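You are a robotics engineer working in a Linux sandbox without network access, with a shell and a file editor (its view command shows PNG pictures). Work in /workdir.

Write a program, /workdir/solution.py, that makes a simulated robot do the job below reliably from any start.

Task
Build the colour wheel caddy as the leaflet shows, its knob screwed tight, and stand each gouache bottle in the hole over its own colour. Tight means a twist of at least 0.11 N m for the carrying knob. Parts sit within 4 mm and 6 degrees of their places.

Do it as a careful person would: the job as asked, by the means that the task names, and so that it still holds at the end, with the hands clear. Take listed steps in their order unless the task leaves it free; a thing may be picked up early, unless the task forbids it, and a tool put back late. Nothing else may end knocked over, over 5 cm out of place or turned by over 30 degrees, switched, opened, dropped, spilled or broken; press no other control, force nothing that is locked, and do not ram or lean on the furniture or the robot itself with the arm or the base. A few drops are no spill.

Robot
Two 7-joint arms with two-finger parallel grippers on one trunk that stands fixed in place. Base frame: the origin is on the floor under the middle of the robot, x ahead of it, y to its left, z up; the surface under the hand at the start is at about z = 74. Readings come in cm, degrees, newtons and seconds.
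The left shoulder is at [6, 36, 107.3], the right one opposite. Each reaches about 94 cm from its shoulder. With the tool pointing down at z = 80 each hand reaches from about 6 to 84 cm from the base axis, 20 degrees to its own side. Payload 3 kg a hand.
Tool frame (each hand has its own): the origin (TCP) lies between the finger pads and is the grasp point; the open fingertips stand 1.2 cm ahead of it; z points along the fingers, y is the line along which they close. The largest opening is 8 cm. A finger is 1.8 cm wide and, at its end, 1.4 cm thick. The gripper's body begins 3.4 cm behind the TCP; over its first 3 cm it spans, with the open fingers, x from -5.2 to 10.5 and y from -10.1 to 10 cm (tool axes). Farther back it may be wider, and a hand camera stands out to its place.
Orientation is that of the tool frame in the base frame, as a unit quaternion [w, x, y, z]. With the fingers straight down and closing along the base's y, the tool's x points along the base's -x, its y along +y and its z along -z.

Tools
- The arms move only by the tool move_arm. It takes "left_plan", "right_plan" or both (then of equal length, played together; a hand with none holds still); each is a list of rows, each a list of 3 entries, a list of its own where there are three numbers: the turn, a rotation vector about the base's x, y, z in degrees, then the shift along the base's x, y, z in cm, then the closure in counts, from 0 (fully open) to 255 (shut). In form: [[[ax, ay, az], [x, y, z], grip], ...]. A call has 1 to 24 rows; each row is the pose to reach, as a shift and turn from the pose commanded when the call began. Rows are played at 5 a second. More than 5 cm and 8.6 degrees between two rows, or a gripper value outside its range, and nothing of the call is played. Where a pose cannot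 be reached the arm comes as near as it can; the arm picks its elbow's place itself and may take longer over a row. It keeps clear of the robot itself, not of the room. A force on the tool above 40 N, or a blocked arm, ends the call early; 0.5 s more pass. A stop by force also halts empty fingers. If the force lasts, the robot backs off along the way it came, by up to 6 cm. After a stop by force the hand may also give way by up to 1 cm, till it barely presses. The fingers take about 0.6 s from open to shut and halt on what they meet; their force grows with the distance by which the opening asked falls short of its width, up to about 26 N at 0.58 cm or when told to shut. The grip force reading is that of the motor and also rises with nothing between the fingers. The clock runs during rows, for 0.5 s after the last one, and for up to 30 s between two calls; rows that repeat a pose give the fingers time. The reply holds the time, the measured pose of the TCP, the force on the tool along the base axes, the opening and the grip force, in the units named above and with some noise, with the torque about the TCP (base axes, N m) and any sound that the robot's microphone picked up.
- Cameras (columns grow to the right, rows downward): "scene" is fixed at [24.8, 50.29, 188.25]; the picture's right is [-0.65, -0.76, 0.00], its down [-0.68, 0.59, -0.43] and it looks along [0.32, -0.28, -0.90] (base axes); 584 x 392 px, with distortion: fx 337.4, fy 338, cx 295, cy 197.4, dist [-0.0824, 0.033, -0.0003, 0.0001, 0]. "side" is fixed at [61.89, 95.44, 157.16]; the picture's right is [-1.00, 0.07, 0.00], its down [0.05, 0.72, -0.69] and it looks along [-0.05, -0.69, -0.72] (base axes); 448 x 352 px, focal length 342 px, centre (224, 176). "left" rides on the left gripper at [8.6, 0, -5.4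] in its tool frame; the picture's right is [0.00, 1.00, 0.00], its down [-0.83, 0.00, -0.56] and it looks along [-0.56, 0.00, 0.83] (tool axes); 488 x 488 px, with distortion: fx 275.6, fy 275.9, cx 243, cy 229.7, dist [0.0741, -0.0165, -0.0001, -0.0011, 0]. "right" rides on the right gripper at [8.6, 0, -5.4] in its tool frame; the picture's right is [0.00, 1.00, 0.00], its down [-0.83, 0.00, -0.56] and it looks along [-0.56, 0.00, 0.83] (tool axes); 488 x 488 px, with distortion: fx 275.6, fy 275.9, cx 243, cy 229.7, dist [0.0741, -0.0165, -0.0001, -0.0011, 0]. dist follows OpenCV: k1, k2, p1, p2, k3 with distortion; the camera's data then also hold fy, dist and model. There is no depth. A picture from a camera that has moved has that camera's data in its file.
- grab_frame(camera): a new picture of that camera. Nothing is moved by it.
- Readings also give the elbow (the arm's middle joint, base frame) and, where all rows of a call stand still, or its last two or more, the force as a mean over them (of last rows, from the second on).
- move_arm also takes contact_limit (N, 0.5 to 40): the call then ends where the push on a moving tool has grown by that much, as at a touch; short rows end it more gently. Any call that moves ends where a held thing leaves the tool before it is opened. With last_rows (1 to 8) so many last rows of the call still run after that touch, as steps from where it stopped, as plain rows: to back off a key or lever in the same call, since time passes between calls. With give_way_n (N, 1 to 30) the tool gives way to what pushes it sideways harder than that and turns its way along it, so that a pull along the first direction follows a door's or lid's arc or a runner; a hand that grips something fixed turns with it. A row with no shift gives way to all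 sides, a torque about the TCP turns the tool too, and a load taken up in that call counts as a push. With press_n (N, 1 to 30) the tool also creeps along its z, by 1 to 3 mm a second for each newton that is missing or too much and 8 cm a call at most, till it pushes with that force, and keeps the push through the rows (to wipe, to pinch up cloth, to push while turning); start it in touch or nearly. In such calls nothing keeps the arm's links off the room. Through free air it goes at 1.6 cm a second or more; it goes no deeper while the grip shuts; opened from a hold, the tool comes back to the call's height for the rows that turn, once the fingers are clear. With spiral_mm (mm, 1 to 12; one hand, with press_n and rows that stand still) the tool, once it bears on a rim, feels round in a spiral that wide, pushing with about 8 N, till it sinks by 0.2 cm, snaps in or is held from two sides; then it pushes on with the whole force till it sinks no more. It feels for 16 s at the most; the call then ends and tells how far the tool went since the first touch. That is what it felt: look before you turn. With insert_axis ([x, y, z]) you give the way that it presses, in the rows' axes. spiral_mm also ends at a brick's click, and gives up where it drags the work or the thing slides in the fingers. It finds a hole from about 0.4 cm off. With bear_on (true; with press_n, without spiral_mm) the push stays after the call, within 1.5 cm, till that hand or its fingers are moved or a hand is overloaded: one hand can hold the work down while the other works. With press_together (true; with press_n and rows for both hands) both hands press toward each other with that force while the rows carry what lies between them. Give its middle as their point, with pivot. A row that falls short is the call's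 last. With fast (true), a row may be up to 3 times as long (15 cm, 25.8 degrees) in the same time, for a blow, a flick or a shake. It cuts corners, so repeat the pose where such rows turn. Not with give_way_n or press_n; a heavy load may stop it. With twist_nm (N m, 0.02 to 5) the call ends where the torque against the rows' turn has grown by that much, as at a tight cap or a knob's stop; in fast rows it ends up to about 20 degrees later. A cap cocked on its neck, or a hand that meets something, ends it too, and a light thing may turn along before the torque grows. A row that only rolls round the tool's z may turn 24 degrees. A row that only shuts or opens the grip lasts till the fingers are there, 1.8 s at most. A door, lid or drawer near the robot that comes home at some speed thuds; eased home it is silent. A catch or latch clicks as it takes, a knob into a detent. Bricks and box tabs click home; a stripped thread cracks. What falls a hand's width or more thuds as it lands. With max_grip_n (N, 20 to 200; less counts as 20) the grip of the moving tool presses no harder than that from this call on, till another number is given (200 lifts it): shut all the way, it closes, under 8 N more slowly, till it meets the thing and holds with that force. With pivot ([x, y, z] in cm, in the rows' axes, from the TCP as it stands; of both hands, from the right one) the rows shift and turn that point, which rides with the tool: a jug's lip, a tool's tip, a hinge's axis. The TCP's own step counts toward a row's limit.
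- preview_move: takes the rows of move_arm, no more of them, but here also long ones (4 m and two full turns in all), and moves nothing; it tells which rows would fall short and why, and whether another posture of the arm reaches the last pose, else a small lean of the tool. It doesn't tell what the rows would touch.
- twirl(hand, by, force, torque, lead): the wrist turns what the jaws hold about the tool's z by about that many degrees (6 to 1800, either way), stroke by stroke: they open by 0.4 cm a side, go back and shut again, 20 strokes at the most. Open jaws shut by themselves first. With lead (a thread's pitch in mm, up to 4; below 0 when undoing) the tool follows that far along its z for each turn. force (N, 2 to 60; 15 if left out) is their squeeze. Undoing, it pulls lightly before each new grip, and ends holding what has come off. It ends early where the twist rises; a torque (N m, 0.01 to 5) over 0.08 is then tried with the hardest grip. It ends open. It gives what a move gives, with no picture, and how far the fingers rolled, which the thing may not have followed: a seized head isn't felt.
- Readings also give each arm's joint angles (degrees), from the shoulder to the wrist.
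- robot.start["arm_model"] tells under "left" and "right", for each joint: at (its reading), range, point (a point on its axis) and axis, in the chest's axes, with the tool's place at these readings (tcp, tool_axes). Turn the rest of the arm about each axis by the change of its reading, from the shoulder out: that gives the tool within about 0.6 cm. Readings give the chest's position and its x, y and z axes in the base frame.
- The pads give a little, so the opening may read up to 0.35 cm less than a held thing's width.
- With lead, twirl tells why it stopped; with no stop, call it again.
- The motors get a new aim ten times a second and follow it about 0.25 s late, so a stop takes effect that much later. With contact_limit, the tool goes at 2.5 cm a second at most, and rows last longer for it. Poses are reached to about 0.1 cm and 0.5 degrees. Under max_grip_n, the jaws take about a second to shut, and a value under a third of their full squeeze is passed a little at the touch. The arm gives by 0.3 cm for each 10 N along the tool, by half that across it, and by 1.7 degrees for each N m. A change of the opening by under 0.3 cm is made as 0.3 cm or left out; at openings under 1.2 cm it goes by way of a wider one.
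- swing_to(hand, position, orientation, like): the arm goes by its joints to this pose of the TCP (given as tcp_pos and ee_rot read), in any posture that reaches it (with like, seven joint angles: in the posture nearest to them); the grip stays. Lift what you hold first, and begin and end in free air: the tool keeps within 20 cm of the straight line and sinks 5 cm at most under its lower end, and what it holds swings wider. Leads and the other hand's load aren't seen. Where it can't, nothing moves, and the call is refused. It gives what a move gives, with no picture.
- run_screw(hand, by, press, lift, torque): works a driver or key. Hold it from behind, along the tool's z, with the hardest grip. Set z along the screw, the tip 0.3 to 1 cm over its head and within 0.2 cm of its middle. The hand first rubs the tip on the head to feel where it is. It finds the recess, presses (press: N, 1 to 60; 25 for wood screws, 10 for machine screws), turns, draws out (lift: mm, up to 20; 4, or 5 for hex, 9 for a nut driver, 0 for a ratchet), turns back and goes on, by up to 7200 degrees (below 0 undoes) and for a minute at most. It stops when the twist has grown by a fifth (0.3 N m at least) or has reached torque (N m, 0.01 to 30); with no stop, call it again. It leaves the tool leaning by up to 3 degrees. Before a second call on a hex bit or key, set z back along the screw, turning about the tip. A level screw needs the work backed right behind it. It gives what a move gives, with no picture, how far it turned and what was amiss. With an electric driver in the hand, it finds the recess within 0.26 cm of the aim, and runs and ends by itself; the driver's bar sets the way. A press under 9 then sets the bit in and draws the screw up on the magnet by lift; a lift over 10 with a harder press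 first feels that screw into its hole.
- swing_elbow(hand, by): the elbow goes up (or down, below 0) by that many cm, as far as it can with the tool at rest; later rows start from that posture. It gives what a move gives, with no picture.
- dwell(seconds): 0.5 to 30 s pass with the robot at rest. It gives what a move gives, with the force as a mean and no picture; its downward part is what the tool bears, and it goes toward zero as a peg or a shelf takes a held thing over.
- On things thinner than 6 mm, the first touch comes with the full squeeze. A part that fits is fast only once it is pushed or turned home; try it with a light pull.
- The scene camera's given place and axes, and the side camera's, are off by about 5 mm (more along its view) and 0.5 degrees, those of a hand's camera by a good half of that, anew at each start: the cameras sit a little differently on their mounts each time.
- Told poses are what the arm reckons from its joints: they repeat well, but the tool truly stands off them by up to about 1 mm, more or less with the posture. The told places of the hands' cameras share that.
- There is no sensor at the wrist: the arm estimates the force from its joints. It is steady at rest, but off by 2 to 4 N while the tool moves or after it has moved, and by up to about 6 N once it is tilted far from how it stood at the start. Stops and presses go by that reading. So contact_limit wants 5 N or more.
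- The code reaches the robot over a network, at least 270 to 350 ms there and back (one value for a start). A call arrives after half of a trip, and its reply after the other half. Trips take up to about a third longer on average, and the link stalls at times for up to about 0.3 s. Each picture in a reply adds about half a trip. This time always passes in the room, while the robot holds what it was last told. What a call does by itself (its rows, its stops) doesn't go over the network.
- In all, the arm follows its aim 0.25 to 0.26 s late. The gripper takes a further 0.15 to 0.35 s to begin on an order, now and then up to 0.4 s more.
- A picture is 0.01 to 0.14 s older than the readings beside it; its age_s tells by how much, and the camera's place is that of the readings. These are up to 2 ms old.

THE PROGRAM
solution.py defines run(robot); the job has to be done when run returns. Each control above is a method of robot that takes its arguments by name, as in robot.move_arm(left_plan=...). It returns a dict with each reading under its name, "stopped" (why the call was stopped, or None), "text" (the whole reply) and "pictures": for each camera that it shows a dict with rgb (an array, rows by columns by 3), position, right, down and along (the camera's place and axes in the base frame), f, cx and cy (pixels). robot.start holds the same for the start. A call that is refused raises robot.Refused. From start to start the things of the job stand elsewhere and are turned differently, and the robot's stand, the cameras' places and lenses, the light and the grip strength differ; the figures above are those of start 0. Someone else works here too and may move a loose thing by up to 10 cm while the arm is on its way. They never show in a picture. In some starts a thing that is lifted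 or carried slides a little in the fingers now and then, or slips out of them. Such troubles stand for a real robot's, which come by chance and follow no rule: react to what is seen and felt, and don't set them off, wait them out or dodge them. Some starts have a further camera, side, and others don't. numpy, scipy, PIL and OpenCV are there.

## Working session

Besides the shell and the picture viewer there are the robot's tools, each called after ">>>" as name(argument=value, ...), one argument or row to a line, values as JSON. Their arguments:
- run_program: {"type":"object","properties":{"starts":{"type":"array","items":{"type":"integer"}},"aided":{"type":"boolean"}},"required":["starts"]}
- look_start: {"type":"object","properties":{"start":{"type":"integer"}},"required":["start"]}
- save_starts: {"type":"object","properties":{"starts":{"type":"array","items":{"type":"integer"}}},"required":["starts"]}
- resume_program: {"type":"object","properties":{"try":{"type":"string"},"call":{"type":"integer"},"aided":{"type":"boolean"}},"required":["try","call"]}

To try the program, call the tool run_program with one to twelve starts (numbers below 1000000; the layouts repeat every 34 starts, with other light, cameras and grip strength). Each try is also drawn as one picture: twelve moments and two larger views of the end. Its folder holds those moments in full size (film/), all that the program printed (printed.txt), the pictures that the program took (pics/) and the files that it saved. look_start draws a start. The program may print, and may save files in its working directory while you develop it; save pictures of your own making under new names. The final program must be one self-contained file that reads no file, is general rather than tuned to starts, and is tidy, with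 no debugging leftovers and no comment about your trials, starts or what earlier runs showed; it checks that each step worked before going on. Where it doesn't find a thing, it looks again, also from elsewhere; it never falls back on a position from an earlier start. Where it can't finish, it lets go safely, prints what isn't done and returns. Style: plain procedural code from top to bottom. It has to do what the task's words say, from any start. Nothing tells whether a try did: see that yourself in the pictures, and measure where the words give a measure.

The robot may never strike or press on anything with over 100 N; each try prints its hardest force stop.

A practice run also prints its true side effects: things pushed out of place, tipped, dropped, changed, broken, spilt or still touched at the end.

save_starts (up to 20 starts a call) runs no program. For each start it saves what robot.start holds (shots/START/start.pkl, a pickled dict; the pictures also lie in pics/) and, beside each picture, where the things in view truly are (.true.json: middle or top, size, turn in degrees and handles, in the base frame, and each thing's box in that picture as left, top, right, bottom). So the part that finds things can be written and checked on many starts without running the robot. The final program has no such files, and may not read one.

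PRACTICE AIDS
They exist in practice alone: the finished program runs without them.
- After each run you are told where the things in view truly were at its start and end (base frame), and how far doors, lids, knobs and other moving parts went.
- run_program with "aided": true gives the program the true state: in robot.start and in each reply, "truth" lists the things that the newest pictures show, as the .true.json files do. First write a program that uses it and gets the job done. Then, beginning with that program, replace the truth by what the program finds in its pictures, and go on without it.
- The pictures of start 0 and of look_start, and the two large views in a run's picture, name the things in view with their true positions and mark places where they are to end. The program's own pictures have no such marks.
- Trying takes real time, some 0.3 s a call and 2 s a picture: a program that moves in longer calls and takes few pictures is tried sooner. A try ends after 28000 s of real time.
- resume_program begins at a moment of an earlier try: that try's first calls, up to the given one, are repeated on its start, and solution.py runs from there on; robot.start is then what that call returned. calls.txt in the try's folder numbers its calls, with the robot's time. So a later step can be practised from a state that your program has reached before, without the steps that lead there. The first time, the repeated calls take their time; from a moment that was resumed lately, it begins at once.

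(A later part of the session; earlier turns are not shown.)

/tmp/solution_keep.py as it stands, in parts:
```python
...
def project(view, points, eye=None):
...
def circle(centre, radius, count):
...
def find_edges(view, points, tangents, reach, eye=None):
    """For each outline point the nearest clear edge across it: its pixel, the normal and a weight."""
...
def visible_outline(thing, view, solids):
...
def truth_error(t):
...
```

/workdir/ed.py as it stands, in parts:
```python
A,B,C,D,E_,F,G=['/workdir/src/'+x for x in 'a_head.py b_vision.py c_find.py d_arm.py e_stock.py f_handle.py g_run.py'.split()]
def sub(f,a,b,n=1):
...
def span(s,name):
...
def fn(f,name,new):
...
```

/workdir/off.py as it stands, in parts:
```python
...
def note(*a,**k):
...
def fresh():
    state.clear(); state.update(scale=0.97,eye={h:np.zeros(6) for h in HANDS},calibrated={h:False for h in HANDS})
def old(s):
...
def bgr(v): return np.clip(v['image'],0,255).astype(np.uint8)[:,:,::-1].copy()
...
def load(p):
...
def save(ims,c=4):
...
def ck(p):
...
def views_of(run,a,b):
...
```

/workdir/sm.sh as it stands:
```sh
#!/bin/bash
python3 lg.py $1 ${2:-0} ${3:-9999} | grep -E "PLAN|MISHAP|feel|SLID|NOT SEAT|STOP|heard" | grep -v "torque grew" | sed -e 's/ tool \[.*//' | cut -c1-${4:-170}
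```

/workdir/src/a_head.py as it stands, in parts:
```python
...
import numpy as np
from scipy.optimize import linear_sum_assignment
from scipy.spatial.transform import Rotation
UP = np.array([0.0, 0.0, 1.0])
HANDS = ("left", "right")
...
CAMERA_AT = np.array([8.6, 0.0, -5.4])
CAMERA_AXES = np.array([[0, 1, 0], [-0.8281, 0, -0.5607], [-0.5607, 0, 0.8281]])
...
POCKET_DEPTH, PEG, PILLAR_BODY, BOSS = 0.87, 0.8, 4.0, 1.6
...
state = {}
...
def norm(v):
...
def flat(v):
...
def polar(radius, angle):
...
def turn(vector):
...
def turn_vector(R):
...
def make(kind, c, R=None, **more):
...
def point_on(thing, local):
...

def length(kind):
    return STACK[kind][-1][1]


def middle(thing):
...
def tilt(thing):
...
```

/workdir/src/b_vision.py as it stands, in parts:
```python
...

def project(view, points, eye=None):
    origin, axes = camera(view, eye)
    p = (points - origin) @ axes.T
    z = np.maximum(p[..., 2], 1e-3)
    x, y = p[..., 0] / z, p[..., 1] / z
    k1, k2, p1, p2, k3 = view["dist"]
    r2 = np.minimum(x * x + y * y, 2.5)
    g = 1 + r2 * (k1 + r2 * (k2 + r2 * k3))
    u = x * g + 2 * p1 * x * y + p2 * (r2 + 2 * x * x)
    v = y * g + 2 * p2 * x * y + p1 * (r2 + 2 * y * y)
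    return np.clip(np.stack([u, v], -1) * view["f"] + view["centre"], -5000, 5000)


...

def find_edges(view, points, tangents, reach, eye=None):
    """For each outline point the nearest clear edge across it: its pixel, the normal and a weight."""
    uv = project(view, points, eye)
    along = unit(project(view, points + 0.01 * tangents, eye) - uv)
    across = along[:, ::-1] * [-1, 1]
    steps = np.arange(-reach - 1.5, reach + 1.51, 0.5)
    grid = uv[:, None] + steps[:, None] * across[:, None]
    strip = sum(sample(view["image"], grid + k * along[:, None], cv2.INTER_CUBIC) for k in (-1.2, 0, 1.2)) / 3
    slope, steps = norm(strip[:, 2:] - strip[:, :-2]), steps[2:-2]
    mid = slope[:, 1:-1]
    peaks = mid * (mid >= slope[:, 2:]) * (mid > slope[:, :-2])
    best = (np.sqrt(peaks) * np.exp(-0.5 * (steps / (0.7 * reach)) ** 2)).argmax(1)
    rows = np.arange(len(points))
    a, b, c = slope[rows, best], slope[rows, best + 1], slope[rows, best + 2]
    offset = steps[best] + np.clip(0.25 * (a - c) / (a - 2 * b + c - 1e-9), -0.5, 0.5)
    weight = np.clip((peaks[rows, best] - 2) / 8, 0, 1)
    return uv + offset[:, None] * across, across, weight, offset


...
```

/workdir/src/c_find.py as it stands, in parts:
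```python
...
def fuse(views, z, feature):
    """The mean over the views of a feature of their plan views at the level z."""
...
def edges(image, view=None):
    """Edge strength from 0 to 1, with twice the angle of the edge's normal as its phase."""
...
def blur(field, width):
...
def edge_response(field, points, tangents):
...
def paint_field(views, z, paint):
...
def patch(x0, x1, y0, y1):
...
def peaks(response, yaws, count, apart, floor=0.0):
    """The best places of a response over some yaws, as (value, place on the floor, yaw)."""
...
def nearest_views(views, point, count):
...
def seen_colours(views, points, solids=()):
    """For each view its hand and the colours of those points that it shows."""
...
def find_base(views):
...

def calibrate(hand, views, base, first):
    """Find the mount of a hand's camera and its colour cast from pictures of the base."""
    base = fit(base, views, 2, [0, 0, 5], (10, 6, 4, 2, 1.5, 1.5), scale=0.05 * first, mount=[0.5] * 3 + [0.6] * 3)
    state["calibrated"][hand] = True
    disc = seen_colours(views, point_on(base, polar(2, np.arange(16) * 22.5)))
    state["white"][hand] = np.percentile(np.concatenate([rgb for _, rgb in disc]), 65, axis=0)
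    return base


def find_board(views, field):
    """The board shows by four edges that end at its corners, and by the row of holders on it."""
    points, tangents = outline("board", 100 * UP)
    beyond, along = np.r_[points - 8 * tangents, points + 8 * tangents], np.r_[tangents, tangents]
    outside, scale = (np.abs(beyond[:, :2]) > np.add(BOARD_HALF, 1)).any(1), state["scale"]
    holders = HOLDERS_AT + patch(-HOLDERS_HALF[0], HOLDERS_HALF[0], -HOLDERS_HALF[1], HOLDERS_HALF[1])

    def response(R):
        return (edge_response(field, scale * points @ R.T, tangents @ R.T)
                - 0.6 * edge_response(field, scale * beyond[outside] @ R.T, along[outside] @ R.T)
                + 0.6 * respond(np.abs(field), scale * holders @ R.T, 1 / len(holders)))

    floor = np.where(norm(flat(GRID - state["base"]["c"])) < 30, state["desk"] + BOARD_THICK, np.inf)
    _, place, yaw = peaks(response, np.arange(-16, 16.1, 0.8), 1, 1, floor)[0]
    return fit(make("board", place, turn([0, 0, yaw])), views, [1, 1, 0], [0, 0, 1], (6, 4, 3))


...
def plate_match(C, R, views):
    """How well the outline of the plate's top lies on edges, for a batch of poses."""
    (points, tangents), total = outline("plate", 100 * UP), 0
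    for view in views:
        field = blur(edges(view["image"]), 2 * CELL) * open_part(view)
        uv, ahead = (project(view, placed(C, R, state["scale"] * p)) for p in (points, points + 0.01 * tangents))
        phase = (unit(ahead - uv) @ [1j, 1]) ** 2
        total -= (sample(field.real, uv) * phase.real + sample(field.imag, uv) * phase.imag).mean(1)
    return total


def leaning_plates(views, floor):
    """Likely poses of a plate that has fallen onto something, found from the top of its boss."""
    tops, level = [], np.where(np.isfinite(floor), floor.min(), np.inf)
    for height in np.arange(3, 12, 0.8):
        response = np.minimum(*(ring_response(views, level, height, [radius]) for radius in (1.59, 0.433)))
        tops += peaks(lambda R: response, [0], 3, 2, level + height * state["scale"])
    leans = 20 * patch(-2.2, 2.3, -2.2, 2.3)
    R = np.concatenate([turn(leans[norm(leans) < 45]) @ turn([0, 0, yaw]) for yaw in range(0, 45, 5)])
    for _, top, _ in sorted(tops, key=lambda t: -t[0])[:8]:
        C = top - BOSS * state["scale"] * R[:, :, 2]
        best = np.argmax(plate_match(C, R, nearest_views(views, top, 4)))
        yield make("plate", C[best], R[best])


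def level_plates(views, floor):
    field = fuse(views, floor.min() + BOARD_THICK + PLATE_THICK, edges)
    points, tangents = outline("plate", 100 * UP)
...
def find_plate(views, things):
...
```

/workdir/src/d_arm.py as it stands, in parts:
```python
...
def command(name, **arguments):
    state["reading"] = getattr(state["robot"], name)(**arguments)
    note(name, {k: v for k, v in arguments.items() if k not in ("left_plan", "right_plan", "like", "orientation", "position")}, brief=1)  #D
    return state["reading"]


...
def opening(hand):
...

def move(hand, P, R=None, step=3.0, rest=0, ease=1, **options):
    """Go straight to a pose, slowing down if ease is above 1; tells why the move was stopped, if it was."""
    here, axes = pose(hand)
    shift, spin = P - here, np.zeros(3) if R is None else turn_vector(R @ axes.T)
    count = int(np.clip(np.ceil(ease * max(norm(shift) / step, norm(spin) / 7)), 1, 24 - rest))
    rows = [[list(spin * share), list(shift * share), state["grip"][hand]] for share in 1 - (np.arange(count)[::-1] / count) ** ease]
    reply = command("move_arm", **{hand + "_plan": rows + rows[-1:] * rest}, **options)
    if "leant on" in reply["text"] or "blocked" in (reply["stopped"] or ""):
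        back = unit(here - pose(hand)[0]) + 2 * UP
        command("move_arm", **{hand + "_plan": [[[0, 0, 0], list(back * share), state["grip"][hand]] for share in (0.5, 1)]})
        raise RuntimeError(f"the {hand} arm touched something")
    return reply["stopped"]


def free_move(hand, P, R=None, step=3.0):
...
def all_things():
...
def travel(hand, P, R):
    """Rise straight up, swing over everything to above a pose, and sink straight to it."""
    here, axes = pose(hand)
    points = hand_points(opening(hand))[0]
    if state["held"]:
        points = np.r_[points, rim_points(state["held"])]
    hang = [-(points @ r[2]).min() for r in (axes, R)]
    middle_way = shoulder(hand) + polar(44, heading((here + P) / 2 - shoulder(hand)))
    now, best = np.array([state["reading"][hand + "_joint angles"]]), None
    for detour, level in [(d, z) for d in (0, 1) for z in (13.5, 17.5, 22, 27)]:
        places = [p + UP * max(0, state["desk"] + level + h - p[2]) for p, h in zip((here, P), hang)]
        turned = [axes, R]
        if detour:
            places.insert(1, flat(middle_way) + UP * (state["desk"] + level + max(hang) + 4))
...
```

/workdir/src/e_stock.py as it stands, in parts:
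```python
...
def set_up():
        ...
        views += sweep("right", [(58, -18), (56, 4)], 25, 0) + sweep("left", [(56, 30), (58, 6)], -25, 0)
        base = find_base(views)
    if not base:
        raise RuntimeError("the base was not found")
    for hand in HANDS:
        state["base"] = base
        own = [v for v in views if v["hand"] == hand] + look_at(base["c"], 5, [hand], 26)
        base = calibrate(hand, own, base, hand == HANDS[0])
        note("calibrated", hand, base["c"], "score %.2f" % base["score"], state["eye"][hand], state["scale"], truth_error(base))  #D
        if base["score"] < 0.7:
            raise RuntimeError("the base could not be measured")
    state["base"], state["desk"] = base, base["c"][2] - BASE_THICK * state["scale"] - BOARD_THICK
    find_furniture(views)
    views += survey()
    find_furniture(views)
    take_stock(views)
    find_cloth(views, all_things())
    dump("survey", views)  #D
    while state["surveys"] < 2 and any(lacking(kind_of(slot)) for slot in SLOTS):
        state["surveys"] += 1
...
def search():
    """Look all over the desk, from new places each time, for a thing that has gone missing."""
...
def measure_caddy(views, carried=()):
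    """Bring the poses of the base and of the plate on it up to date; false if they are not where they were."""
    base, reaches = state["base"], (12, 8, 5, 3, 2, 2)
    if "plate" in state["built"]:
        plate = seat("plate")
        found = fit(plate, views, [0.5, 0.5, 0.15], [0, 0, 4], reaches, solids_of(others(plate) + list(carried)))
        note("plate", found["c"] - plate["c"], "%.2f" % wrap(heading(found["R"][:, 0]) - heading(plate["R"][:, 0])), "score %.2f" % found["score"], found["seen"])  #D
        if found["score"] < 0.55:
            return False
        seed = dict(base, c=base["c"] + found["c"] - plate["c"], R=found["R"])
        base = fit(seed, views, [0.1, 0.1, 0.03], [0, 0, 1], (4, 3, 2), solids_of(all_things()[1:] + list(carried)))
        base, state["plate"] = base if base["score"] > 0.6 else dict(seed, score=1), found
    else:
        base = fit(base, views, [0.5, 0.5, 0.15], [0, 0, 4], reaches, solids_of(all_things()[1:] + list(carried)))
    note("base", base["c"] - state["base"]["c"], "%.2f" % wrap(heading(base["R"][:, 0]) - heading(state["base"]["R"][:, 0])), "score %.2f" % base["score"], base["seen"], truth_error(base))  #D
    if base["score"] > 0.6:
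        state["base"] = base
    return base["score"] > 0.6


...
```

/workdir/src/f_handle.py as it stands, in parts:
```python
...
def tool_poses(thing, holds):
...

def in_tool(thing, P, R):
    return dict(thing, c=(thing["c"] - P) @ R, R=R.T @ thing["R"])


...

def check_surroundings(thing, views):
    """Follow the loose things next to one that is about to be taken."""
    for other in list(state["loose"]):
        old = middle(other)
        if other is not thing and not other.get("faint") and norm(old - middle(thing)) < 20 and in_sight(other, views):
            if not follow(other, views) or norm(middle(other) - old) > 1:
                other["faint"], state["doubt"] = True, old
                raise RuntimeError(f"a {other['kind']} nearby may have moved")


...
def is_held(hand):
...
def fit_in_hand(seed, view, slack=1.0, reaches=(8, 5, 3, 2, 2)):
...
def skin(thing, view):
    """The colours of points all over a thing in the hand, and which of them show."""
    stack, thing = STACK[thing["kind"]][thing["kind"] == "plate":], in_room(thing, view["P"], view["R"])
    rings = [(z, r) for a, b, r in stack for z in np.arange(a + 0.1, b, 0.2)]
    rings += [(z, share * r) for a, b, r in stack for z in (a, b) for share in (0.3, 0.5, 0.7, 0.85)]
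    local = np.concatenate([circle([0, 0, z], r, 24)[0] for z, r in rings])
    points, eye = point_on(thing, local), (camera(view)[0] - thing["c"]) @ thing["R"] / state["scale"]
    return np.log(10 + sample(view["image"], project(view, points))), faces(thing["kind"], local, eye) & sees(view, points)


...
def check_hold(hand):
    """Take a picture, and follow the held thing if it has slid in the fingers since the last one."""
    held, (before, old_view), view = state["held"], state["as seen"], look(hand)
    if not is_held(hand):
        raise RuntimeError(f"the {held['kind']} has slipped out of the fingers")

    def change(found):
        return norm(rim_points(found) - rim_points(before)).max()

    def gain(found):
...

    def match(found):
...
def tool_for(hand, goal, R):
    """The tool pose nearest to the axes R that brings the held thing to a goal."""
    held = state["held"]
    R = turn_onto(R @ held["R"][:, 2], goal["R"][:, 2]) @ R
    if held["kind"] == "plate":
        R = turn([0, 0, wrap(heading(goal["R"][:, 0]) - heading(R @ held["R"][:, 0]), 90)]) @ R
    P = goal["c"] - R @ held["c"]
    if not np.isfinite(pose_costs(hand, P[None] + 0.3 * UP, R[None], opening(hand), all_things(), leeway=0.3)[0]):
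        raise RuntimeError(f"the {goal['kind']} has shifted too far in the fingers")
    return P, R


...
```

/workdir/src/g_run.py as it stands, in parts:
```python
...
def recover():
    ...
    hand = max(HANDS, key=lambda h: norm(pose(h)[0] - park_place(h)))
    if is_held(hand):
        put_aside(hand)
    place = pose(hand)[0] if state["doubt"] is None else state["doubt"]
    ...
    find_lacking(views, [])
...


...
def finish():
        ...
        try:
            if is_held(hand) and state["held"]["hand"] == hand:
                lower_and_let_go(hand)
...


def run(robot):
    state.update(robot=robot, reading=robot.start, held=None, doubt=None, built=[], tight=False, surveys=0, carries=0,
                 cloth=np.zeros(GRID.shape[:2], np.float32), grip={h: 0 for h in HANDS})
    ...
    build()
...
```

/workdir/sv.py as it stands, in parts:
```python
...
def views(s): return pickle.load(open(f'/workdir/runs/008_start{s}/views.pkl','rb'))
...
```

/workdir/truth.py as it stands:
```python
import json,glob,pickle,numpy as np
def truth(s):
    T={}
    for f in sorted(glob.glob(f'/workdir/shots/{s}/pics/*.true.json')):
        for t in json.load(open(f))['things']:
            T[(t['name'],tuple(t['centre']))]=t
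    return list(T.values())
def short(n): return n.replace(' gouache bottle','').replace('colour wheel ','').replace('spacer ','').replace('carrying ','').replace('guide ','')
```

```bash
cd /workdir && cat > t46.py <<'E'
from off import *
from scipy.optimize import least_squares
D=pickle.load(open('caldata.pkl','rb'))
def solve(vs,b,joints,st=.04,sr=.1,sj=.12,tiltfree=0,scale=None):
    P=np.array([v['P'] for v in vs]); R=np.array([v['R'] for v in vs])
    c=np.array([(v['c']-v['P'])@v['R']-CAMERA_AT for v in vs])/.97; Rb=np.array([v['R'].T@v['Rb'] for v in vs])
    ax=np.array([v['ax'] for v in vs])[:,:6]; pts=np.array([v['pts'] for v in vs])[:,:6]
    def res(x,raw=False):
        w=ax*x[11:17,None]*joints; P2=P+np.cross(np.radians(w),P[:,None]-pts).sum(1); R2=turn(w.sum(1))@R
        E=turn(x[3:6]); s=scale or x[6]
        cc=P2+np.einsum('nij,nj->ni',R2,CAMERA_AT+x[:3]+s*c@E.T)-x[7:10]
        rr=turn_vector(R2@E@Rb@b['R'].T)-[x[17]*tiltfree,x[18]*tiltfree,x[10]]
        if raw: return cc,rr
        return np.r_[cc.ravel()/st,rr.ravel()/sr,x[:3]/.4,x[3:6]/.4,x[11:17]/sj,x[17:]/.2]
    x=np.r_[np.zeros(6),.97,b['c'],np.zeros(9)]
    x=least_squares(res,x).x
    return x,res(x,True)
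if __name__=='__main__':
  for name,kw in dict(plain=dict(joints=0),tilt=dict(joints=0,tiltfree=1),joints=dict(joints=1,st=.02,sr=.06)).items():
    E=[];RS=[];SC=[]
    for run,d in D.items():
        ss=[]
        for h in HANDS:
            vs=[v for v in d['views'] if v['hand']==h and v['seen']>200 and v['score']>.7]
            x,(cc,rr)=solve(vs,d['base'],**kw); e=x[7:10]+2.6*x[6]*UP-d['true']; E.append(e); RS.append([cc.std(),rr.std()]); ss.append(x[6])
            if (run,h) in [('034_start138','left'),('025_start1','right'),('034_start145','left')]: print('  ',run,len(vs),x[:6],'%.4f'%x[6],e,x[11:17],'res %.3f %.3f'%(cc.std(),rr.std()))
        SC.append(ss[0]-ss[1])
    print(name,'base err',np.std(E,0),np.abs(E).max(0),'res',np.mean(RS,0)*10,np.max(RS,0)*10,'scale diff %.4f'%np.std(SC))
E
time python3 t46.py
```

```text
   025_start1 6 [-0.16  0.36  0.25 -0.23 -0.47  0.27] 0.9924 [-0.07 -0.12  0.22] [0. 0. 0. 0. 0. 0.] res 0.081 0.217
   034_start138 7 [-0.17 -0.12  0.46 -0.15 -0.13  0.08] 0.9305 [-0.11 -0.17  0.03] [0. 0. 0. 0. 0. 0.] res 0.056 0.193
   034_start145 7 [ 0.5   0.12 -0.71 -0.13 -0.22  0.34] 0.9633 [-0.16  0.    0.02] [0. 0. 0. 0. 0. 0.] res 0.040 0.120
plain base err [0.05 0.05 0.06] [0.16 0.17 0.22] res [0.18 0.63] [0.81 2.17] scale diff 0.0024
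   025_start1 6 [-0.18  0.35  0.29 -0.38 -0.39  0.66] 0.9927 [-0.06 -0.12  0.15] [-0.  0.  0. -0.  0.  0.] res 0.076 0.072
   034_start138 7 [-0.17 -0.07  0.47 -0.03 -0.12  0.08] 0.9306 [-0.11 -0.17  0.03] [ 0. -0.  0.  0.  0.  0.] res 0.055 0.049
   034_start145 7 [ 0.47  0.12 -0.71 -0.09 -0.15  0.26] 0.9634 [-0.16  0.01 -0.  ] [ 0.  0. -0. -0. -0.  0.] res 0.039 0.050
tilt base err [0.05 0.05 0.06] [0.16 0.17 0.17] res [0.18 0.42] [0.76 0.99] scale diff 0.0025
   025_start1 6 [-0.13  0.27  0.31 -0.36 -0.43  0.38] 0.9966 [ 0.22 -0.31  0.18] [ 0.   -0.11 -0.03  0.04 -0.51 -0.17] res 0.011 0.037
   034_start138 7 [-0.16 -0.04  0.48 -0.06 -0.12  0.14] 0.9314 [-0.01  0.08  0.03] [ 0.   -0.09 -0.09  0.05 -0.35  0.01] res 0.011 0.037
   034_start145 7 [ 0.48  0.14 -0.65 -0.08 -0.13  0.27] 0.9646 [-0.05 -0.08  0.04] [-0.   -0.11  0.1   0.02 -0.18 -0.14] res 0.017 0.032
joints base err [0.06 0.07 0.1 ] [0.22 0.31 0.37] res [0.14 0.42] [0.45 0.99] scale diff 0.0025
real	0m6.656s
user	0m6.300s
sys	0m0.094s
```

```bash
cd /workdir && cat > t47.py <<'E'
from t46 import *
out={}
for run,d in list(D.items()):
    L=open('runs/'+run+'/log.txt').read().split('\n'); G=[]; cur=None
    for l in L:
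        m=re.search(r' PLAN (\w+) .* tilt 0 (left|right) \(\(([0-9.]+), (-?\d+)',l)
        if m: cur=m
        elif ' PLAN ' in l: cur=None
        if cur and ' hold ' in l and 'same' in l:
            if float(l.split('same')[1].split()[0])>.7 and cur[1] in('pillar','bottle'): G.append((int(l[:5]),cur))
            cur=None
    G=[g for h in HANDS for g in [g for g in G if g[1][2]==h][:4]]
    if not G: continue
    _,st,T=pickle.load(open(glob.glob('runs/'+run+'/d_survey*')[0],'rb')); state.clear(); state.update(st)
    eyes={'old':dict(d['eye'])}
    for name,kw in dict(plain=dict(joints=0),tilt=dict(joints=0,tiltfree=1),joints=dict(joints=1,st=.02,sr=.06)).items():
        eyes[name]={h:solve([v for v in d['views'] if v['hand']==h and v['seen']>200 and v['score']>.7],d['base'],**kw)[0][:6] for h in HANDS}
    for n,m in G:
        v=views_of(run,n,n)
        if not v: continue
        t=make(m[1],[0,0,0]); P,R=tool_poses(t,[((float(m[3]),int(m[4]),0,0),0)]); t=in_tool(t,P[0],R[0])
        for name,e in eyes.items():
            state['eye']=e; f=fit_in_hand(fit_in_hand(t,v[0]),v[0])
            out.setdefault((m[1],name),{}).setdefault((run,m[2]),[]).append([f['c'][1],middle(f)[1],*(f['c']-t['c'])[[0,2]]])
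for k,o in sorted(out.items()):
    M=np.array([np.median(x,0) for x in o.values()]); print(k,len(M),'mean',M.mean(0)*10,'std',M.std(0)*10,'max',np.abs(M).max(0)*10)
E
time python3 t47.py
```

```text
('bottle', 'joints') 81 mean [ 0.27  0.31 -0.7   1.51] std [0.35 0.29 0.74 0.89] max [1.06 0.96 2.22 3.7 ]
('bottle', 'old') 81 mean [ 0.24  0.27 -0.83  1.74] std [0.38 0.35 0.68 0.76] max [1.01 0.94 2.35 3.73]
('bottle', 'plain') 81 mean [ 0.28  0.32 -0.69  1.57] std [0.37 0.3  0.74 0.88] max [1.19 0.95 2.17 3.54]
('bottle', 'tilt') 81 mean [ 0.28  0.31 -0.68  1.59] std [0.37 0.3  0.74 0.86] max [1.03 0.9  2.27 3.54]
('pillar', 'joints') 93 mean [0.13 0.12 0.42 0.35] std [0.29 0.26 0.47 0.47] max [0.8  0.8  1.12 1.95]
('pillar', 'old') 93 mean [0.05 0.04 0.41 0.5 ] std [0.33 0.34 0.49 0.32] max [0.97 1.19 1.25 1.47]
('pillar', 'plain') 93 mean [0.13 0.12 0.45 0.42] std [0.28 0.26 0.48 0.43] max [0.83 0.82 1.24 1.61]
('pillar', 'tilt') 93 mean [0.13 0.12 0.45 0.4 ] std [0.29 0.26 0.49 0.42] max [0.81 0.81 1.29 1.6 ]
real	0m46.278s
user	0m39.901s
sys	0m0.838s
```

```bash
cd /workdir && cp -r src src_bak8 && cat > e3.py <<'E'
from ed import *
fn(C,'calibrate','''
def calibrate(hand, views, base, first):
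    """Find the mount of a hand's camera, its colour cast and, the first time, the common scale from pictures of the base."""
    sights = [(view, fit(base, [view], 2, 5, (10, 6, 4, 3, 2, 1.5, 1.5))) for view in views]
    sights = [(view, in_tool(t, camera(view)[0], view["R"])) for view, t in sights if t["seen"] > 200 and t["score"] > 0.65]
    spread = np.r_[np.full(6, 0.4), 0.1, np.full(3, 3.0), 0.2, 0.2, 9]

    def misses(x):
        """x holds the mount's shift and turn, the scale's growth, and the base's shift and turn."""
        mount, growth, axes = turn(x[3:6]), 1 + first * x[6], turn(x[10:]) @ base["R"]
        places = [v["P"] + v["R"] @ (CAMERA_AT + x[:3] + growth * mount @ t["c"]) - base["c"] - x[7:10] for v, t in sights]
        turns = [turn_vector(v["R"] @ mount @ t["R"] @ axes.T) for v, t in sights]
        return np.r_[np.ravel(places) / 0.04, np.ravel(turns) / 0.1, x / spread]

    best = least_squares(misses, np.zeros(13))
    if len(sights) < 4 or np.abs(best.fun).max() > 10:
        raise RuntimeError("the base could not be measured")
    state["eye"][hand], state["calibrated"][hand] = best.x[:6], True
    state["scale"] *= 1 + first * best.x[6]
    base = dict(base, c=base["c"] + best.x[7:10], R=turn(best.x[12] * UP) @ base["R"])
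    note("calibrated", hand, base["c"], "score %.2f" % np.abs(best.fun).max(), len(sights), state["eye"][hand], state["scale"], truth_error(base))  #D
    disc = seen_colours(views, point_on(base, polar(2, np.arange(16) * 22.5)))
    state["white"][hand] = np.percentile(np.concatenate([rgb for _, rgb in disc]), 65, axis=0)
    return base
''')
s=open(E_).read()
a=s.index('        note("calibrated"'); b=s.index('    state["base"], state["desk"] = base')
open(E_,'w').write(s[:a]+s[b:])
sub(A,'import linear_sum_assignment','import least_squares, linear_sum_assignment')
fn(B,'camera','''
def camera(view):
    """The camera's place and axes, with the correction of its mount."""
    eye = state["eye"][view["hand"]]
    return view["P"] + view["R"] @ (CAMERA_AT + eye[:3]), CAMERA_AXES @ (view["R"] @ turn(eye[3:])).T
''')
sub(B,'''def project(view, points, eye=None):
    origin, axes = camera(view, eye)''','''def project(view, points):
    origin, axes = camera(view)''')
sub(B,'reach, eye=None):','reach):'); sub(B,'project(view, points, eye)','project(view, points)'); sub(B,'0.01 * tangents, eye)','0.01 * tangents)')
sub(B,'across, across, weight, offset','across, across, weight')
fn(B,'fit','''
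def fit(thing, views, shift, twist, reaches, solids=()):
    """Pull a thing's outline onto the edges in the views.

    shift and twist tell how far it may be off along and about the robot's axes. The result's
    "score" is the share of its outline that lies on edges.
    """
    spread, x = np.r_[np.ones(3) * shift, np.ones(3) * twist], np.zeros(6)
    free, start = np.flatnonzero(spread), middle(thing)

    def posed(x):
        spin = turn(x[3:])
        return dict(thing, c=start + x[:3] + spin @ (thing["c"] - start), R=spin @ thing["R"])

    def misses(moved, found):
        return np.concatenate([((project(v, point_on(moved, p)) - uv) * n).sum(1) for v, p, uv, n, _ in found])

    result = dict(thing, score=0.0, seen=0)
    for reach in reaches:
        found = []
        for view in views:
            points, tangents = visible_outline(result, view, solids)
            if len(points) > 3:
                found.append((view, points, *find_edges(view, point_on(result, points), tangents @ result["R"].T, reach)))
        if not found:
            return dict(result, score=0.0, seen=0)
        strength, miss = np.concatenate([f[4] for f in found]), misses(result, found)
        J = np.stack([(misses(posed(x + 1e-3 * np.eye(6)[i]), found) - miss) * 1e3 for i in free], 1)
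        prior, step = np.diag(4 / spread[free] ** 2), np.zeros(len(free))
        for _ in range(6):
            w = strength / (1 + ((miss + J @ step) / (reach / 3)) ** 2) ** 2
            step = -np.linalg.solve(J.T @ (J * w[:, None]) + prior, J.T @ (w * miss) + prior @ x[free])
        x[free] += step
        result = dict(posed(x), seen=len(miss), score=np.mean(strength * np.exp(-(miss + J @ step) ** 2)))
    return result
''')
s=open(F).read(); a=s.index('def in_tool'); b=s.index('def check_surroundings'); blk=s[a:b]; open(F,'w').write(s[:a]+s[b:])
sub(A,'def length(kind):',blk+'def length(kind):')
# a lost part ends any move
sub(D,'''        raise RuntimeError(f"the {hand} arm touched something")
''','''        raise RuntimeError(f"the {hand} arm touched something")
    if state["held"] and not is_held(state["held"]["hand"]):
        raise RuntimeError(f"the {state['held']['kind']} has slipped out of the fingers")
''')
sub(F,'''        if not is_held(hand):
            raise RuntimeError(f"the {state['held']['kind']} has slipped out of the fingers")
''','')
s=open(F).read(); a,b=span(s,'is_held'); blk=s[a:b]; fn(F,'is_held','')
sub(D,'def move(hand',blk+'\n\ndef move(hand')
sub(E_,'''    if base["score"] > 0.6:
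        state["base"] = base
    return base["score"] > 0.6''','''    if base["score"] > 0.45:
        state["base"] = base
    return base["score"] > 0.45''')
E
python3 e3.py; grep -n "find_edges\|mount=\|scale=" src/*.py | cut -c1-140; cat > t48.py <<'E'
from off import *
import off
D=pickle.load(open('caldata.pkl','rb')); E=[]
def nt(*a): E.append((float(a[3].split()[1]),a[4]))
off.note=nt; Z=[]
for run,d in list(D.items())[::2]+[('034_start138',D['034_start138'])]:
    n=[int(l[:5]) for l in open('runs/'+run+'/log.txt') if 'calibrated' in l]
    _,st,T=pickle.load(open(glob.glob('runs/'+run+'/d_survey*')[0],'rb')); state.clear(); state.update(st)
    V=views_of(run,0,n[1]); state.update(eye={h:np.zeros(6) for h in HANDS},calibrated={h:False for h in HANDS},scale=.97,desk=74.)
    b=find_base(V[:8])
    for h in HANDS:
        b=calibrate(h,[v for v in V if v['hand']==h],b,h=='left'); Z.append(b['c']+2.6*state['scale']*UP-d['true'])
print(sorted(E)[-4:],np.bincount([e[1] for e in E]),np.mean(Z,0),np.std(Z,0),np.abs(Z).max(0))
E
python3 t48.py
```

```text
src/b_vision.py:112:def find_edges(view, points, tangents, reach):
src/b_vision.py:160:                found.append((view, points, *find_edges(view, point_on(result, points), tangents @ result["R"].T, reach)
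src/e_stock.py:176:    state.update(base=None, leaflet=None, loose=[], tints={}, desk=DESK_HEIGHT, scale=0.97, eye={h: np.zeros(6) for h in 
[(3.33, 8), (3.58, 7), (3.58, 7), (5.12, 6)] [ 0  0  0  0  0  7 38 34  5] [-0.   -0.01  0.01] [0.05 0.06 0.05] [0.13 0.17 0.13]
```

```bash
cd /workdir && cat > e4.py <<'E'
from ed import *
sub(D,'''    if state["held"] and not is_held(state["held"]["hand"]):
        raise RuntimeError(f"the {state['held']['kind']} has slipped out of the fingers")
''','')
fn(D,'is_held','')
sub(D,'''    return state["reading"]
''','''    held = state["held"]
    if held and opening(held["hand"]) < 0.4 * held["width"]:
        state["held"], state["fallen"] = None, held["kind"]
        raise RuntimeError(f"the {held['kind']} has slipped out of the fingers")
    return state["reading"]
''')
sub(F,'''    if not is_held(hand):
        raise RuntimeError(f"the {held['kind']} has slipped out of the fingers")
''','')
sub(G,'    if is_held(hand):\n        put_aside','    if state["held"]:\n        put_aside')
sub(G,'if is_held(hand) and state','if state["held"] and state')
sub(G,'held=None, doubt=None,','held=None, fallen=None, doubt=None,')
E
python3 e4.py; grep -n is_held src/*.py; cat > t49.py <<'E'
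from off import *
ims=[]
for s in (137,139,141,143,145,149,150,153):
    L=open(f'runs/034_start{s}/log.txt').read().split('\n')
    n=[int(l[:5]) for l in L if 'forced drop plate' in l][-1]
    f=[f for f in sorted(glob.glob(f'runs/034_start{s}/d_recover*')) if int(f[-8:-4])>n]
    ck(f'034_start{s}/'+sorted(f for f in os.listdir(f'runs/034_start{s}') if f.startswith('c_') and int(f[2:6])>n)[0])
    V=views_of(f'034_start{s}',n,n+14)
    v=max(V,key=lambda v:v['R'][2,2]*0+norm(flat(camera(v)[0]-state['base']['c'])))
    u=project(v,state['base']['c']+[0,4,3]).astype(int); im=cv2.copyMakeBorder(bgr(v),130,130,130,130,0)[u[1]:u[1]+260,u[0]:u[0]+260]
    im=cv2.resize(im,(360,360)); cv2.putText(im,str(s),(3,14),0,.5,(255,255,255)); ims.append(im)
    print(s,n,[l[l.index('['):] for l in L if 'forced drop plate' in l],f[:1],[re.search(r'tilt [0-9.]+/(\d+)',l)[1] for l in L if 'TRUE[guide' in l][-1:])
save(ims,4)
E
python3 t49.py
```

```text
137 216 ['[1.18 5.88 0.  ]'] ['runs/034_start137/d_recover_0234.pkl'] ['19']
139 224 ['[-0.02  0.5   0.  ]'] [] ['0']
141 222 ['[-0.64 11.98  0.  ]'] ['runs/034_start141/d_recover_0240.pkl'] ['12']
143 447 ['[-0.83  8.96  0.  ]', '[-0.22  0.45  0.  ]'] [] ['26']
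145 281 ['[0.07 0.49 0.  ]'] ['runs/034_start145/d_recover_0299.pkl'] ['10']
149 228 ['[0.07 0.49 0.  ]'] ['runs/034_start149/d_recover_0246.pkl'] ['35']
150 222 ['[-0.02  0.5   0.  ]'] [] ['0']
153 262 ['[2.39 3.21 0.  ]'] ['runs/034_start153/d_recover_0280.pkl'] ['29']
```

View /workdir/v/m.png

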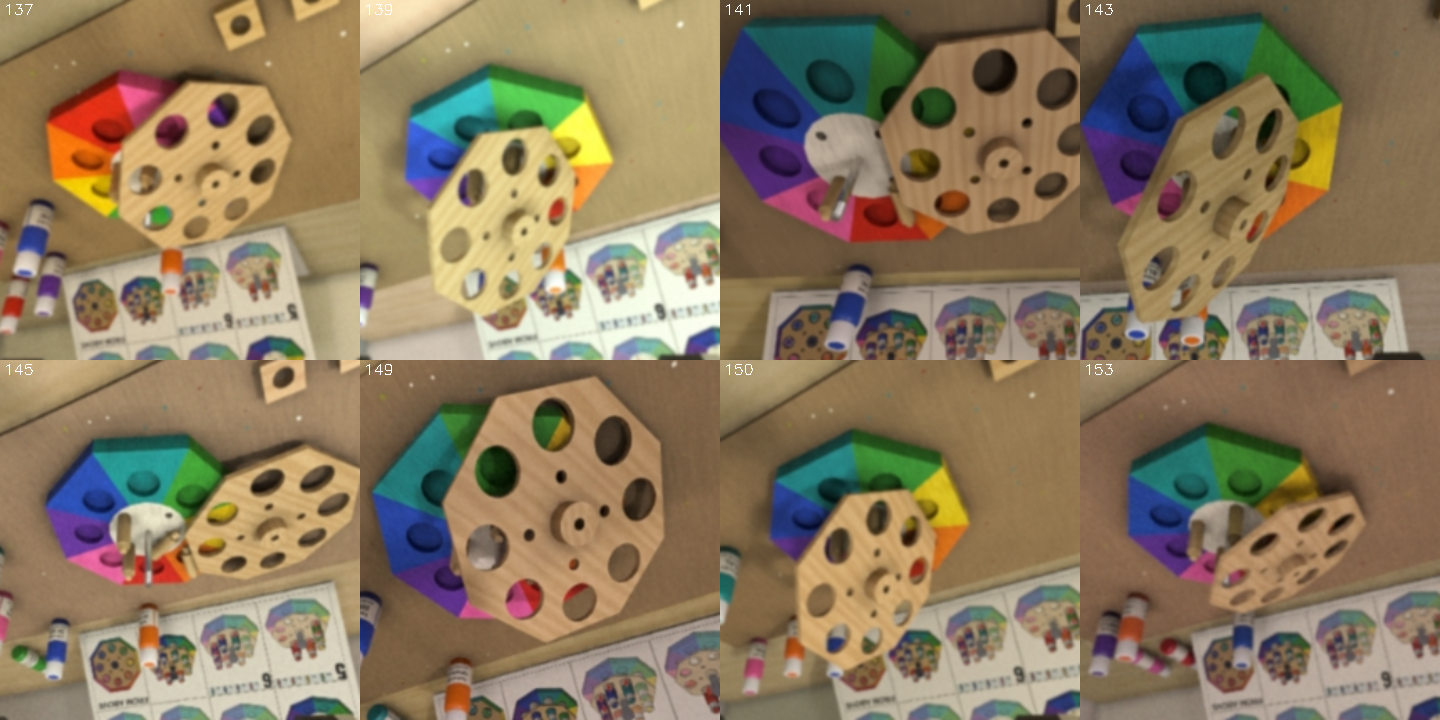

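```bash
cd /workdir && cat > t50.py <<'E'
from off import *
S=[('033_start96',311)]
for d in sorted(glob.glob('runs/034*')):
    S+=[(d[5:],int(l[:5])+3) for l in open(d+'/log.txt') if 'forced drop plate' in l]
def case(run,n):
    ck(f'{run}/c_{n:04d}.pkl'); state['held']=None
    return views_of(run,n,n+16)[:4]
if __name__=='__main__':
  for run,n in S:
    V=case(run,n); t0=time.time(); r=find_plate(V,all_things()); print(run,n,[(t['c']-state['base']['c'],round(tilt(t)),round(float(t['score']),2),t['seen']) for t in r],'%.0f s'%(time.time()-t0))
E
cat > e5.py <<'E'
from ed import *
fn(C,'leaning_plates','''
def leaning_plates(views, floor):
    """Likely poses of a plate that has fallen onto something, found from the top of its boss."""
    levels, responses = floor.min() + np.arange(2.8, 14, 0.6), []
    for z in levels:
        field = blur(fuse(views, z, edges), 0.1)
        rings = [edge_response(field, *circle([0, 0, 0], radius * state["scale"], 32)) for radius in (1.59, 0.433)]
        responses.append(np.sqrt(np.prod(np.maximum(rings, 0), axis=0)) * blur(paint_field(views, z, "wood"), 1) ** 2)
    tops = peaks(lambda R: np.max(responses, axis=0), [0], 10, 1.5, np.where(np.isfinite(floor), levels[np.argmax(responses, axis=0)], np.inf))
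    leans = 20 * patch(-2.2, 2.3, -2.2, 2.3)
    R = np.concatenate([turn(leans[norm(leans) < 45]) @ turn([0, 0, yaw]) for yaw in range(0, 45, 5)])
    for _, top, _ in tops:
        C = top - BOSS * state["scale"] * R[:, :, 2]
        best = np.argmax(plate_match(C, R, nearest_views(views, top, 4)))
        yield make("plate", C[best], R[best])
''')
E
python3 e5.py; python3 t50.py | sed 's/array//'
```

```text
033_start96 311 [(([ 7.93, 15.79, -0.31]), 8, 0.92, 1048)] 13 s
034_start137 219 [(([0.95, 6.74, 2.82]), 29, 0.83, 1036)] 11 s
034_start139 227 [] 11 s
034_start141 225 [(([-0.95, 12.06,  0.28]), 12, 0.91, 1046)] 13 s
034_start142 229 [(([-1.39,  7.37,  3.25]), 33, 0.91, 1029)] 11 s
034_start142 458 [(([ 1.65, 14.96, -0.15]), 9, 0.91, 1040)] 13 s
034_start142 497 [(([-3.18, 11.53,  1.51]), 20, 0.92, 1048)] 11 s
034_start143 229 [(([-0.87,  8.68,  2.29]), 26, 0.93, 1044)] 12 s
034_start143 450 [] 9 s
034_start145 284 [(([ 6.28, 11.54, -0.02]), 10, 0.77, 999)] 11 s
034_start149 231 [(([-0.82,  6.59,  3.58]), 35, 0.94, 1030)] 11 s
034_start150 225 [(([0.12, 0.92, 7.08]), 51, 0.86, 1023)] 10 s
034_start153 265 [(([4.81, 4.56, 2.69]), 30, 0.83, 1014)] 11 s
034_start154 298 [(([ 4.04, 14.45, -0.19]), 9, 0.86, 1048)] 11 s
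034_start154 336 [(([ 2.91, 11.78,  0.16]), 11, 0.86, 1047)] 11 s
034_start157 276 [(([-2.79, 12.16,  0.3 ]), 9, 0.95, 1048)] 14 s
034_start157 314 [(([-1.22, 14.99, -0.04]), 9, 0.94, 1048)] 15 s
034_start157 352 [(([ 3.14, 14.82, -0.16]), 9, 0.95, 1048)] 14 s
```

```bash
cd /workdir && cat > e6.py <<'E'
from ed import *
sub(C,'''    leans = 20 * patch(-2.2, 2.3, -2.2, 2.3)
    R = np.concatenate([turn(leans[norm(leans) < 45]) @''','''    leans = 25 * patch(-2.4, 2.5, -2.4, 2.5)
    R = np.concatenate([turn(leans[norm(leans) < 61]) @''')
E
python3 e6.py; python3 t50.py | sed 's/array//' | cut -c1-90; for s in 154 157 142; do echo == $s; ./sm.sh 034_start$s 0 9999 150 | grep -v feel | awk '{k=$0; sub(/^ *[0-9]+ /,"",k); sub(/at call.*/,"",k); if(k!=p)print; p=k}' | grep -v "MISHAP dropped" | tail -$((s==142?48:12)); done
```

```text
033_start96 311 [(([ 7.93, 15.79, -0.31]), 8, 0.92, 1048)] 14 s
034_start137 219 [(([0.95, 6.74, 2.82]), 29, 0.83, 1036)] 13 s
034_start139 227 [] 13 s
034_start141 225 [(([-0.95, 12.06,  0.28]), 12, 0.91, 1046)] 15 s
034_start142 229 [(([-1.39,  7.37,  3.25]), 33, 0.91, 1029)] 13 s
034_start142 458 [(([ 1.65, 14.96, -0.15]), 9, 0.91, 1040)] 15 s
034_start142 497 [(([-3.18, 11.53,  1.51]), 20, 0.92, 1048)] 13 s
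034_start143 229 [(([-0.87,  8.68,  2.29]), 26, 0.93, 1044)] 14 s
034_start143 450 [] 11 s
034_start145 284 [(([ 6.28, 11.54, -0.02]), 10, 0.77, 999)] 14 s
034_start149 231 [(([-0.82,  6.59,  3.58]), 35, 0.94, 1030)] 13 s
034_start150 225 [(([0.12, 0.92, 7.08]), 51, 0.86, 1023)] 12 s
034_start153 265 [(([4.81, 4.56, 2.69]), 30, 0.83, 1014)] 12 s
034_start154 298 [(([ 4.04, 14.45, -0.19]), 9, 0.86, 1048)] 13 s
034_start154 336 [(([ 2.91, 11.78,  0.16]), 11, 0.86, 1047)] 13 s
034_start157 276 [(([-2.79, 12.16,  0.3 ]), 9, 0.95, 1048)] 16 s
034_start157 314 [(([-1.22, 14.99, -0.04]), 9, 0.94, 1048)] 16 s
034_start157 352 [(([ 3.14, 14.82, -0.16]), 9, 0.95, 1048)] 16 s
== 154
 319 PLAN plate None [77.71 24.29 76.74] tilt 9 left ((1.3642857142857143, 8, 0, 1.6), (180)) cost 1.7 plate [73.66 9.85 81.26] 0.0
 333 MISHAP forced drop plate [2.81 11.67 0. ]
 334 move_arm {} l [76.6, 21.47, 90.09] F [-0.75, -0.83, -0.63] w 3.98 {'heard': 'thud'}
 357 PLAN plate None [76.56 21.63 77.08] tilt 11 left ((1.3642857142857143, 8, 0, 1.6), (180)) cost 1.7 plate [73.65 9.86 81.26] 0.0
 369 MISHAP no clear way for the left hand at call 369
 398 PLAN plate None [46. -0.05 75.13] tilt 2 left ((1.25, 0, 0, 1.6), (180)) cost 1.0 plate [73.66 9.85 81.25] 0.0
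 439 PLAN knob None [57.59 -21.67 76.35] tilt 80 left ((5.1, 68, 0.48, 2.0), (173)) cost 10.0 None [46. 10. 74.23] 0.0
 474 PLAN knob None [46.09 10.07 77.47] tilt 0 left ((5.2, 0, 0, 1.8), (285)) cost 0.0 knob [73.65 9.85 82.79] 0.0
 487 MISHAP forced drop knob [-13.82 -5.82 0. ]
 488 move_arm {} l [59.92, 3.97, 93.72] F [-1.49, -1.33, 1.69] w 4.39 {'heard': 'thud'}
 505 PLAN knob None [59.93 3.99 78.01] tilt 0 left ((5.2, 0, 0, 1.8), (285)) cost 0.1 knob [73.63 9.84 82.8 ] 0.0
 518 MISHAP forced drop knob [-4. -0.16 0. ]
== 157
 349 MISHAP forced drop plate [3.13 14.67 0. ]
 373 PLAN plate None [68.04 27.47 76.57] tilt 9 left ((1.3642857142857143, 8, 0, 1.6), (270)) cost 1.7 plate [64.93 12.67 81.2 ] 0.0
 378 MISHAP the plate is not where it was at call 378
 394 PLAN plate None [73.62 35.75 75.08] tilt 0 left ((1.25, 0, 0, 1.6), (270)) cost 0.9 plate [64.93 12.65 81.19] 0.0
 430 PLAN knob None [56.3 -11.97 76.12] tilt 80 right ((5.1, 68, 0.48, 2.0), (187)) cost 8.9 None [44. -10. 73.8] 0.0
 464 PLAN knob None [43.9 -10.36 77.25] tilt 0 right ((5.2, 0, 0, 1.8), (75)) cost 0.0 knob [64.94 12.64 82.79] 0.0
 477 MISHAP forced drop knob [-3.95 -4.52 0. ]
 478 move_arm {} r [60.97, 8.14, 94.05] F [-0.53, -0.74, -1.03] w 4.52 {'heard': 'thud'}
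 501 PLAN knob None [49.82 1.55 75.79] tilt 72 left ((5.1, 68, 0.1, 2.0), (180)) cost 8.6 None [40. 10. 73.8] 0.0
 535 PLAN knob None [39.98 10.06 77.43] tilt 0 left ((5.2, 0, 0, 1.8), (285)) cost 0.0 knob [64.88 12.66 82.68] 0.0
 548 MISHAP forced drop knob [-14.99 0.51 0. ]
 549 move_arm {} l [49.79, 13.08, 93.87] F [-0.24, -0.82, -0.9] w 4.52 {'heard': 'thud'}
== 142
 82 PLAN pillar None [43.05 21.49 77.21] tilt 0 right ((4.5, -30, 0, 1.8), (75)) cost 1.1 pillar 3 [62.35 -4.19 76.44] 0.0
 115 PLAN pillar None [33.02 36.76 77.22] tilt 0 left ((4.5, -30, 0, 1.8), (180)) cost 2.0 pillar 2 [62.08 0.57 76.47] 0.0
 145 PLAN pillar None [48.35 3.47 77.23] tilt 0 left ((4.5, 30, 0, 1.8), (315)) cost 1.4 pillar 1 [66.84 0.89 76.5 ] 0.0
 175 PLAN pillar None [46.97 24.08 77.24] tilt 0 left ((4.5, 20, 0, 1.8), (345)) cost 2.0 pillar 4 [67.16 -3.91 76.48] 0.0
 212 PLAN plate None [65.32 27.9 75.77] tilt 0 left ((1.25, 0, 0, 1.6), (270)) cost 0.8 plate [64.62 -1.67 81.85] 0.0
 226 MISHAP forced drop plate [-0.75 1.85 0. ]
 244 NOT SEATED pillar 2
 244 NOT SEATED pillar 1
 442 PLAN plate None [63.21 5.69 80.56] tilt 33 right ((1.3642857142857143, -8, 0, 1.6), (90)) cost 1.8 plate [64.59 -1.68 81.82] 0.0
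 455 MISHAP forced drop plate [1.59 14.92 0. ]
 479 PLAN plate None [66.23 13.27 77.16] tilt 9 left ((1.3642857142857143, 8, 0, 1.6), (270)) cost 2.0 plate [64.6 -1.69 81.81] 0.0
 494 MISHAP forced drop plate [-3.19 11.57 0. ]
 518 PLAN plate None [61.42 9.86 78.78] tilt 20 left ((1.4642857142857142, 15, 0, 1.6), (270)) cost 1.6 plate [64.63 -1.66 81.85] 0.0
 522 MISHAP the plate is not where it was at call 522
 538 PLAN plate None [65.31 17.61 76.77] tilt 7 left ((1.25, 0, 0, 1.6), (270)) cost 0.9 plate [64.63 -1.67 81.85] 0.0
 577 PLAN bottle purple [66.34 -26.12 80.08] tilt 0 right ((9.0, 0, 0, 1.8), (60)) cost 4.0 None [42. -10. 74.45] 0.0
 601 PLAN knob None [59.03 -26.56 76.56] tilt 81 right ((5.1, -90, 0.48, 2.0), (0)) cost 13.3 None [38.81 4. 75.52] 81.0
 635 PLAN knob None [41.85 3.96 76. ] tilt 81 left ((5.1, 75, 0.48, 2.0), (180)) cost 8.8 None [56. 20. 75.05] 0.0
 670 PLAN knob None [56.08 20.03 78.62] tilt 0 left ((5.2, 0, 0, 1.8), (300)) cost 0.0 knob [64.62 -1.68 83.45] 0.0
 683 MISHAP forced drop knob [-0.26 15. 0. ]
 684 move_arm {} l [64.38, 13.28, 94.86] F [-0.76, -1.33, 0.15] w 4.55 {'heard': 'thud'}
 782 PLAN knob None [64.39 13.24 78.31] tilt 0 right ((5.2, 0, 0, 1.8), (90)) cost 0.0 knob [64.63 -1.68 83.43] 0.0
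 795 MISHAP forced drop knob [-0.29 1.98 0. ]
 819 PLAN knob None [55.83 14.42 76.78] tilt 78 left ((5.1, -90, 0.48, 2.0), (0)) cost 9.7 None [45.19 4. 75.52] 81.0
 853 PLAN knob None [42.02 3.98 76.04] tilt 81 left ((5.1, 68, 0.48, 2.0), (180)) cost 6.5 None [56. 20. 75.05] 0.0
 886 PLAN knob None [56.04 19.97 78.52] tilt 0 left ((5.2, 0, 0, 1.8), (300)) cost 0.0 knob [64.61 -1.7 83.4 ] 0.0
 989 PLAN bottle green [72.17 -31.19 80.04] tilt 0 right ((9.0, 10, 0, 1.8), (30)) cost 1.7 green [59.78 2.77 76.43] 0.0
1020 PLAN bottle yellow [62.53 -19.49 80.14] tilt 0 right ((9.0, 10, 0, 1.8), (30)) cost 1.3 yellow [64.56 5.02 76.38] 0.0
1051 PLAN bottle orange [79.65 -16.94 79.93] tilt 0 right ((9.0, 10, 0, 1.8), (105)) cost 1.6 orange [69.4 3.25 76.38] 0.0
1063 MISHAP no clear way for the right hand at call 1063
1091 PLAN bottle orange [79.6 -17.07 80.04] tilt 0 right ((9.0, 10, 0, 1.8), (105)) cost 1.6 orange [69.39 3.24 76.38] 0.0
1105 MISHAP forced drop bottle [0.28 -0.41 0. ]
1129 PLAN bottle red [91.55 -36.1 76.02] tilt 90 right ((1.3, 105, 0.48, 2.0), (180)) cost 10.7 None [46.97 4. 76.02] 90.0
1162 PLAN bottle red [42.03 3.97 76.02] tilt 90 left ((5.9, 75, 0.48, 2.0), (180)) cost 7.0 None [56. 20. 75.05] 0.0
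1189 PLAN bottle red [56.12 20.09 79.99] tilt 0 left ((9.0, -20, 0, 1.8), (345)) cost 1.4 red [71.56 -1.44 76.38] 0.0
1292 MISHAP the bottle does not go in at call 1292
1320 PLAN bottle red [56.05 20.1 80.07] tilt 0 left ((9.0, -20, 0, 1.8), (345)) cost 1.5 red [71.63 -1.43 76.42] 0.0
1357 PLAN bottle orange [72.74 14.23 76.62] tilt 90 left ((8.8, -52, 0.48, 2.0), (0)) cost 8.7 None [42. 14. 74.45] 0.0
1383 PLAN bottle orange [42.12 13.96 79.46] tilt 0 left ((9.0, -20, 0, 1.8), (150)) cost 2.4 orange [69.43 3.26 76.37] 0.0
1415 PLAN bottle purple [42.02 -10.1 79.49] tilt 0 right ((9.0, 20, 0, 1.8), (45)) cost 1.8 purple [65.16 -8.41 76.4 ] 0.0
1446 PLAN bottle teal [73.13 -25.64 80.04] tilt 0 right ((9.0, -20, 0, 1.8), (0)) cost 1.3 teal [58.15 -2.03 76.4 ] 0.0
1477 PLAN bottle pink [65.98 -31.56 79.99] tilt 0 right ((9.0, -20, 0, 1.8), (0)) cost 2.2 pink [69.84 -6.26 76.39] 0.0
1508 PLAN bottle blue [81.44 -1.51 80.1 ] tilt 0 right ((9.55, -20, 0, 1.8), (45)) cost 2.5 blue [60.31 -6.69 76.38] 0.0
```

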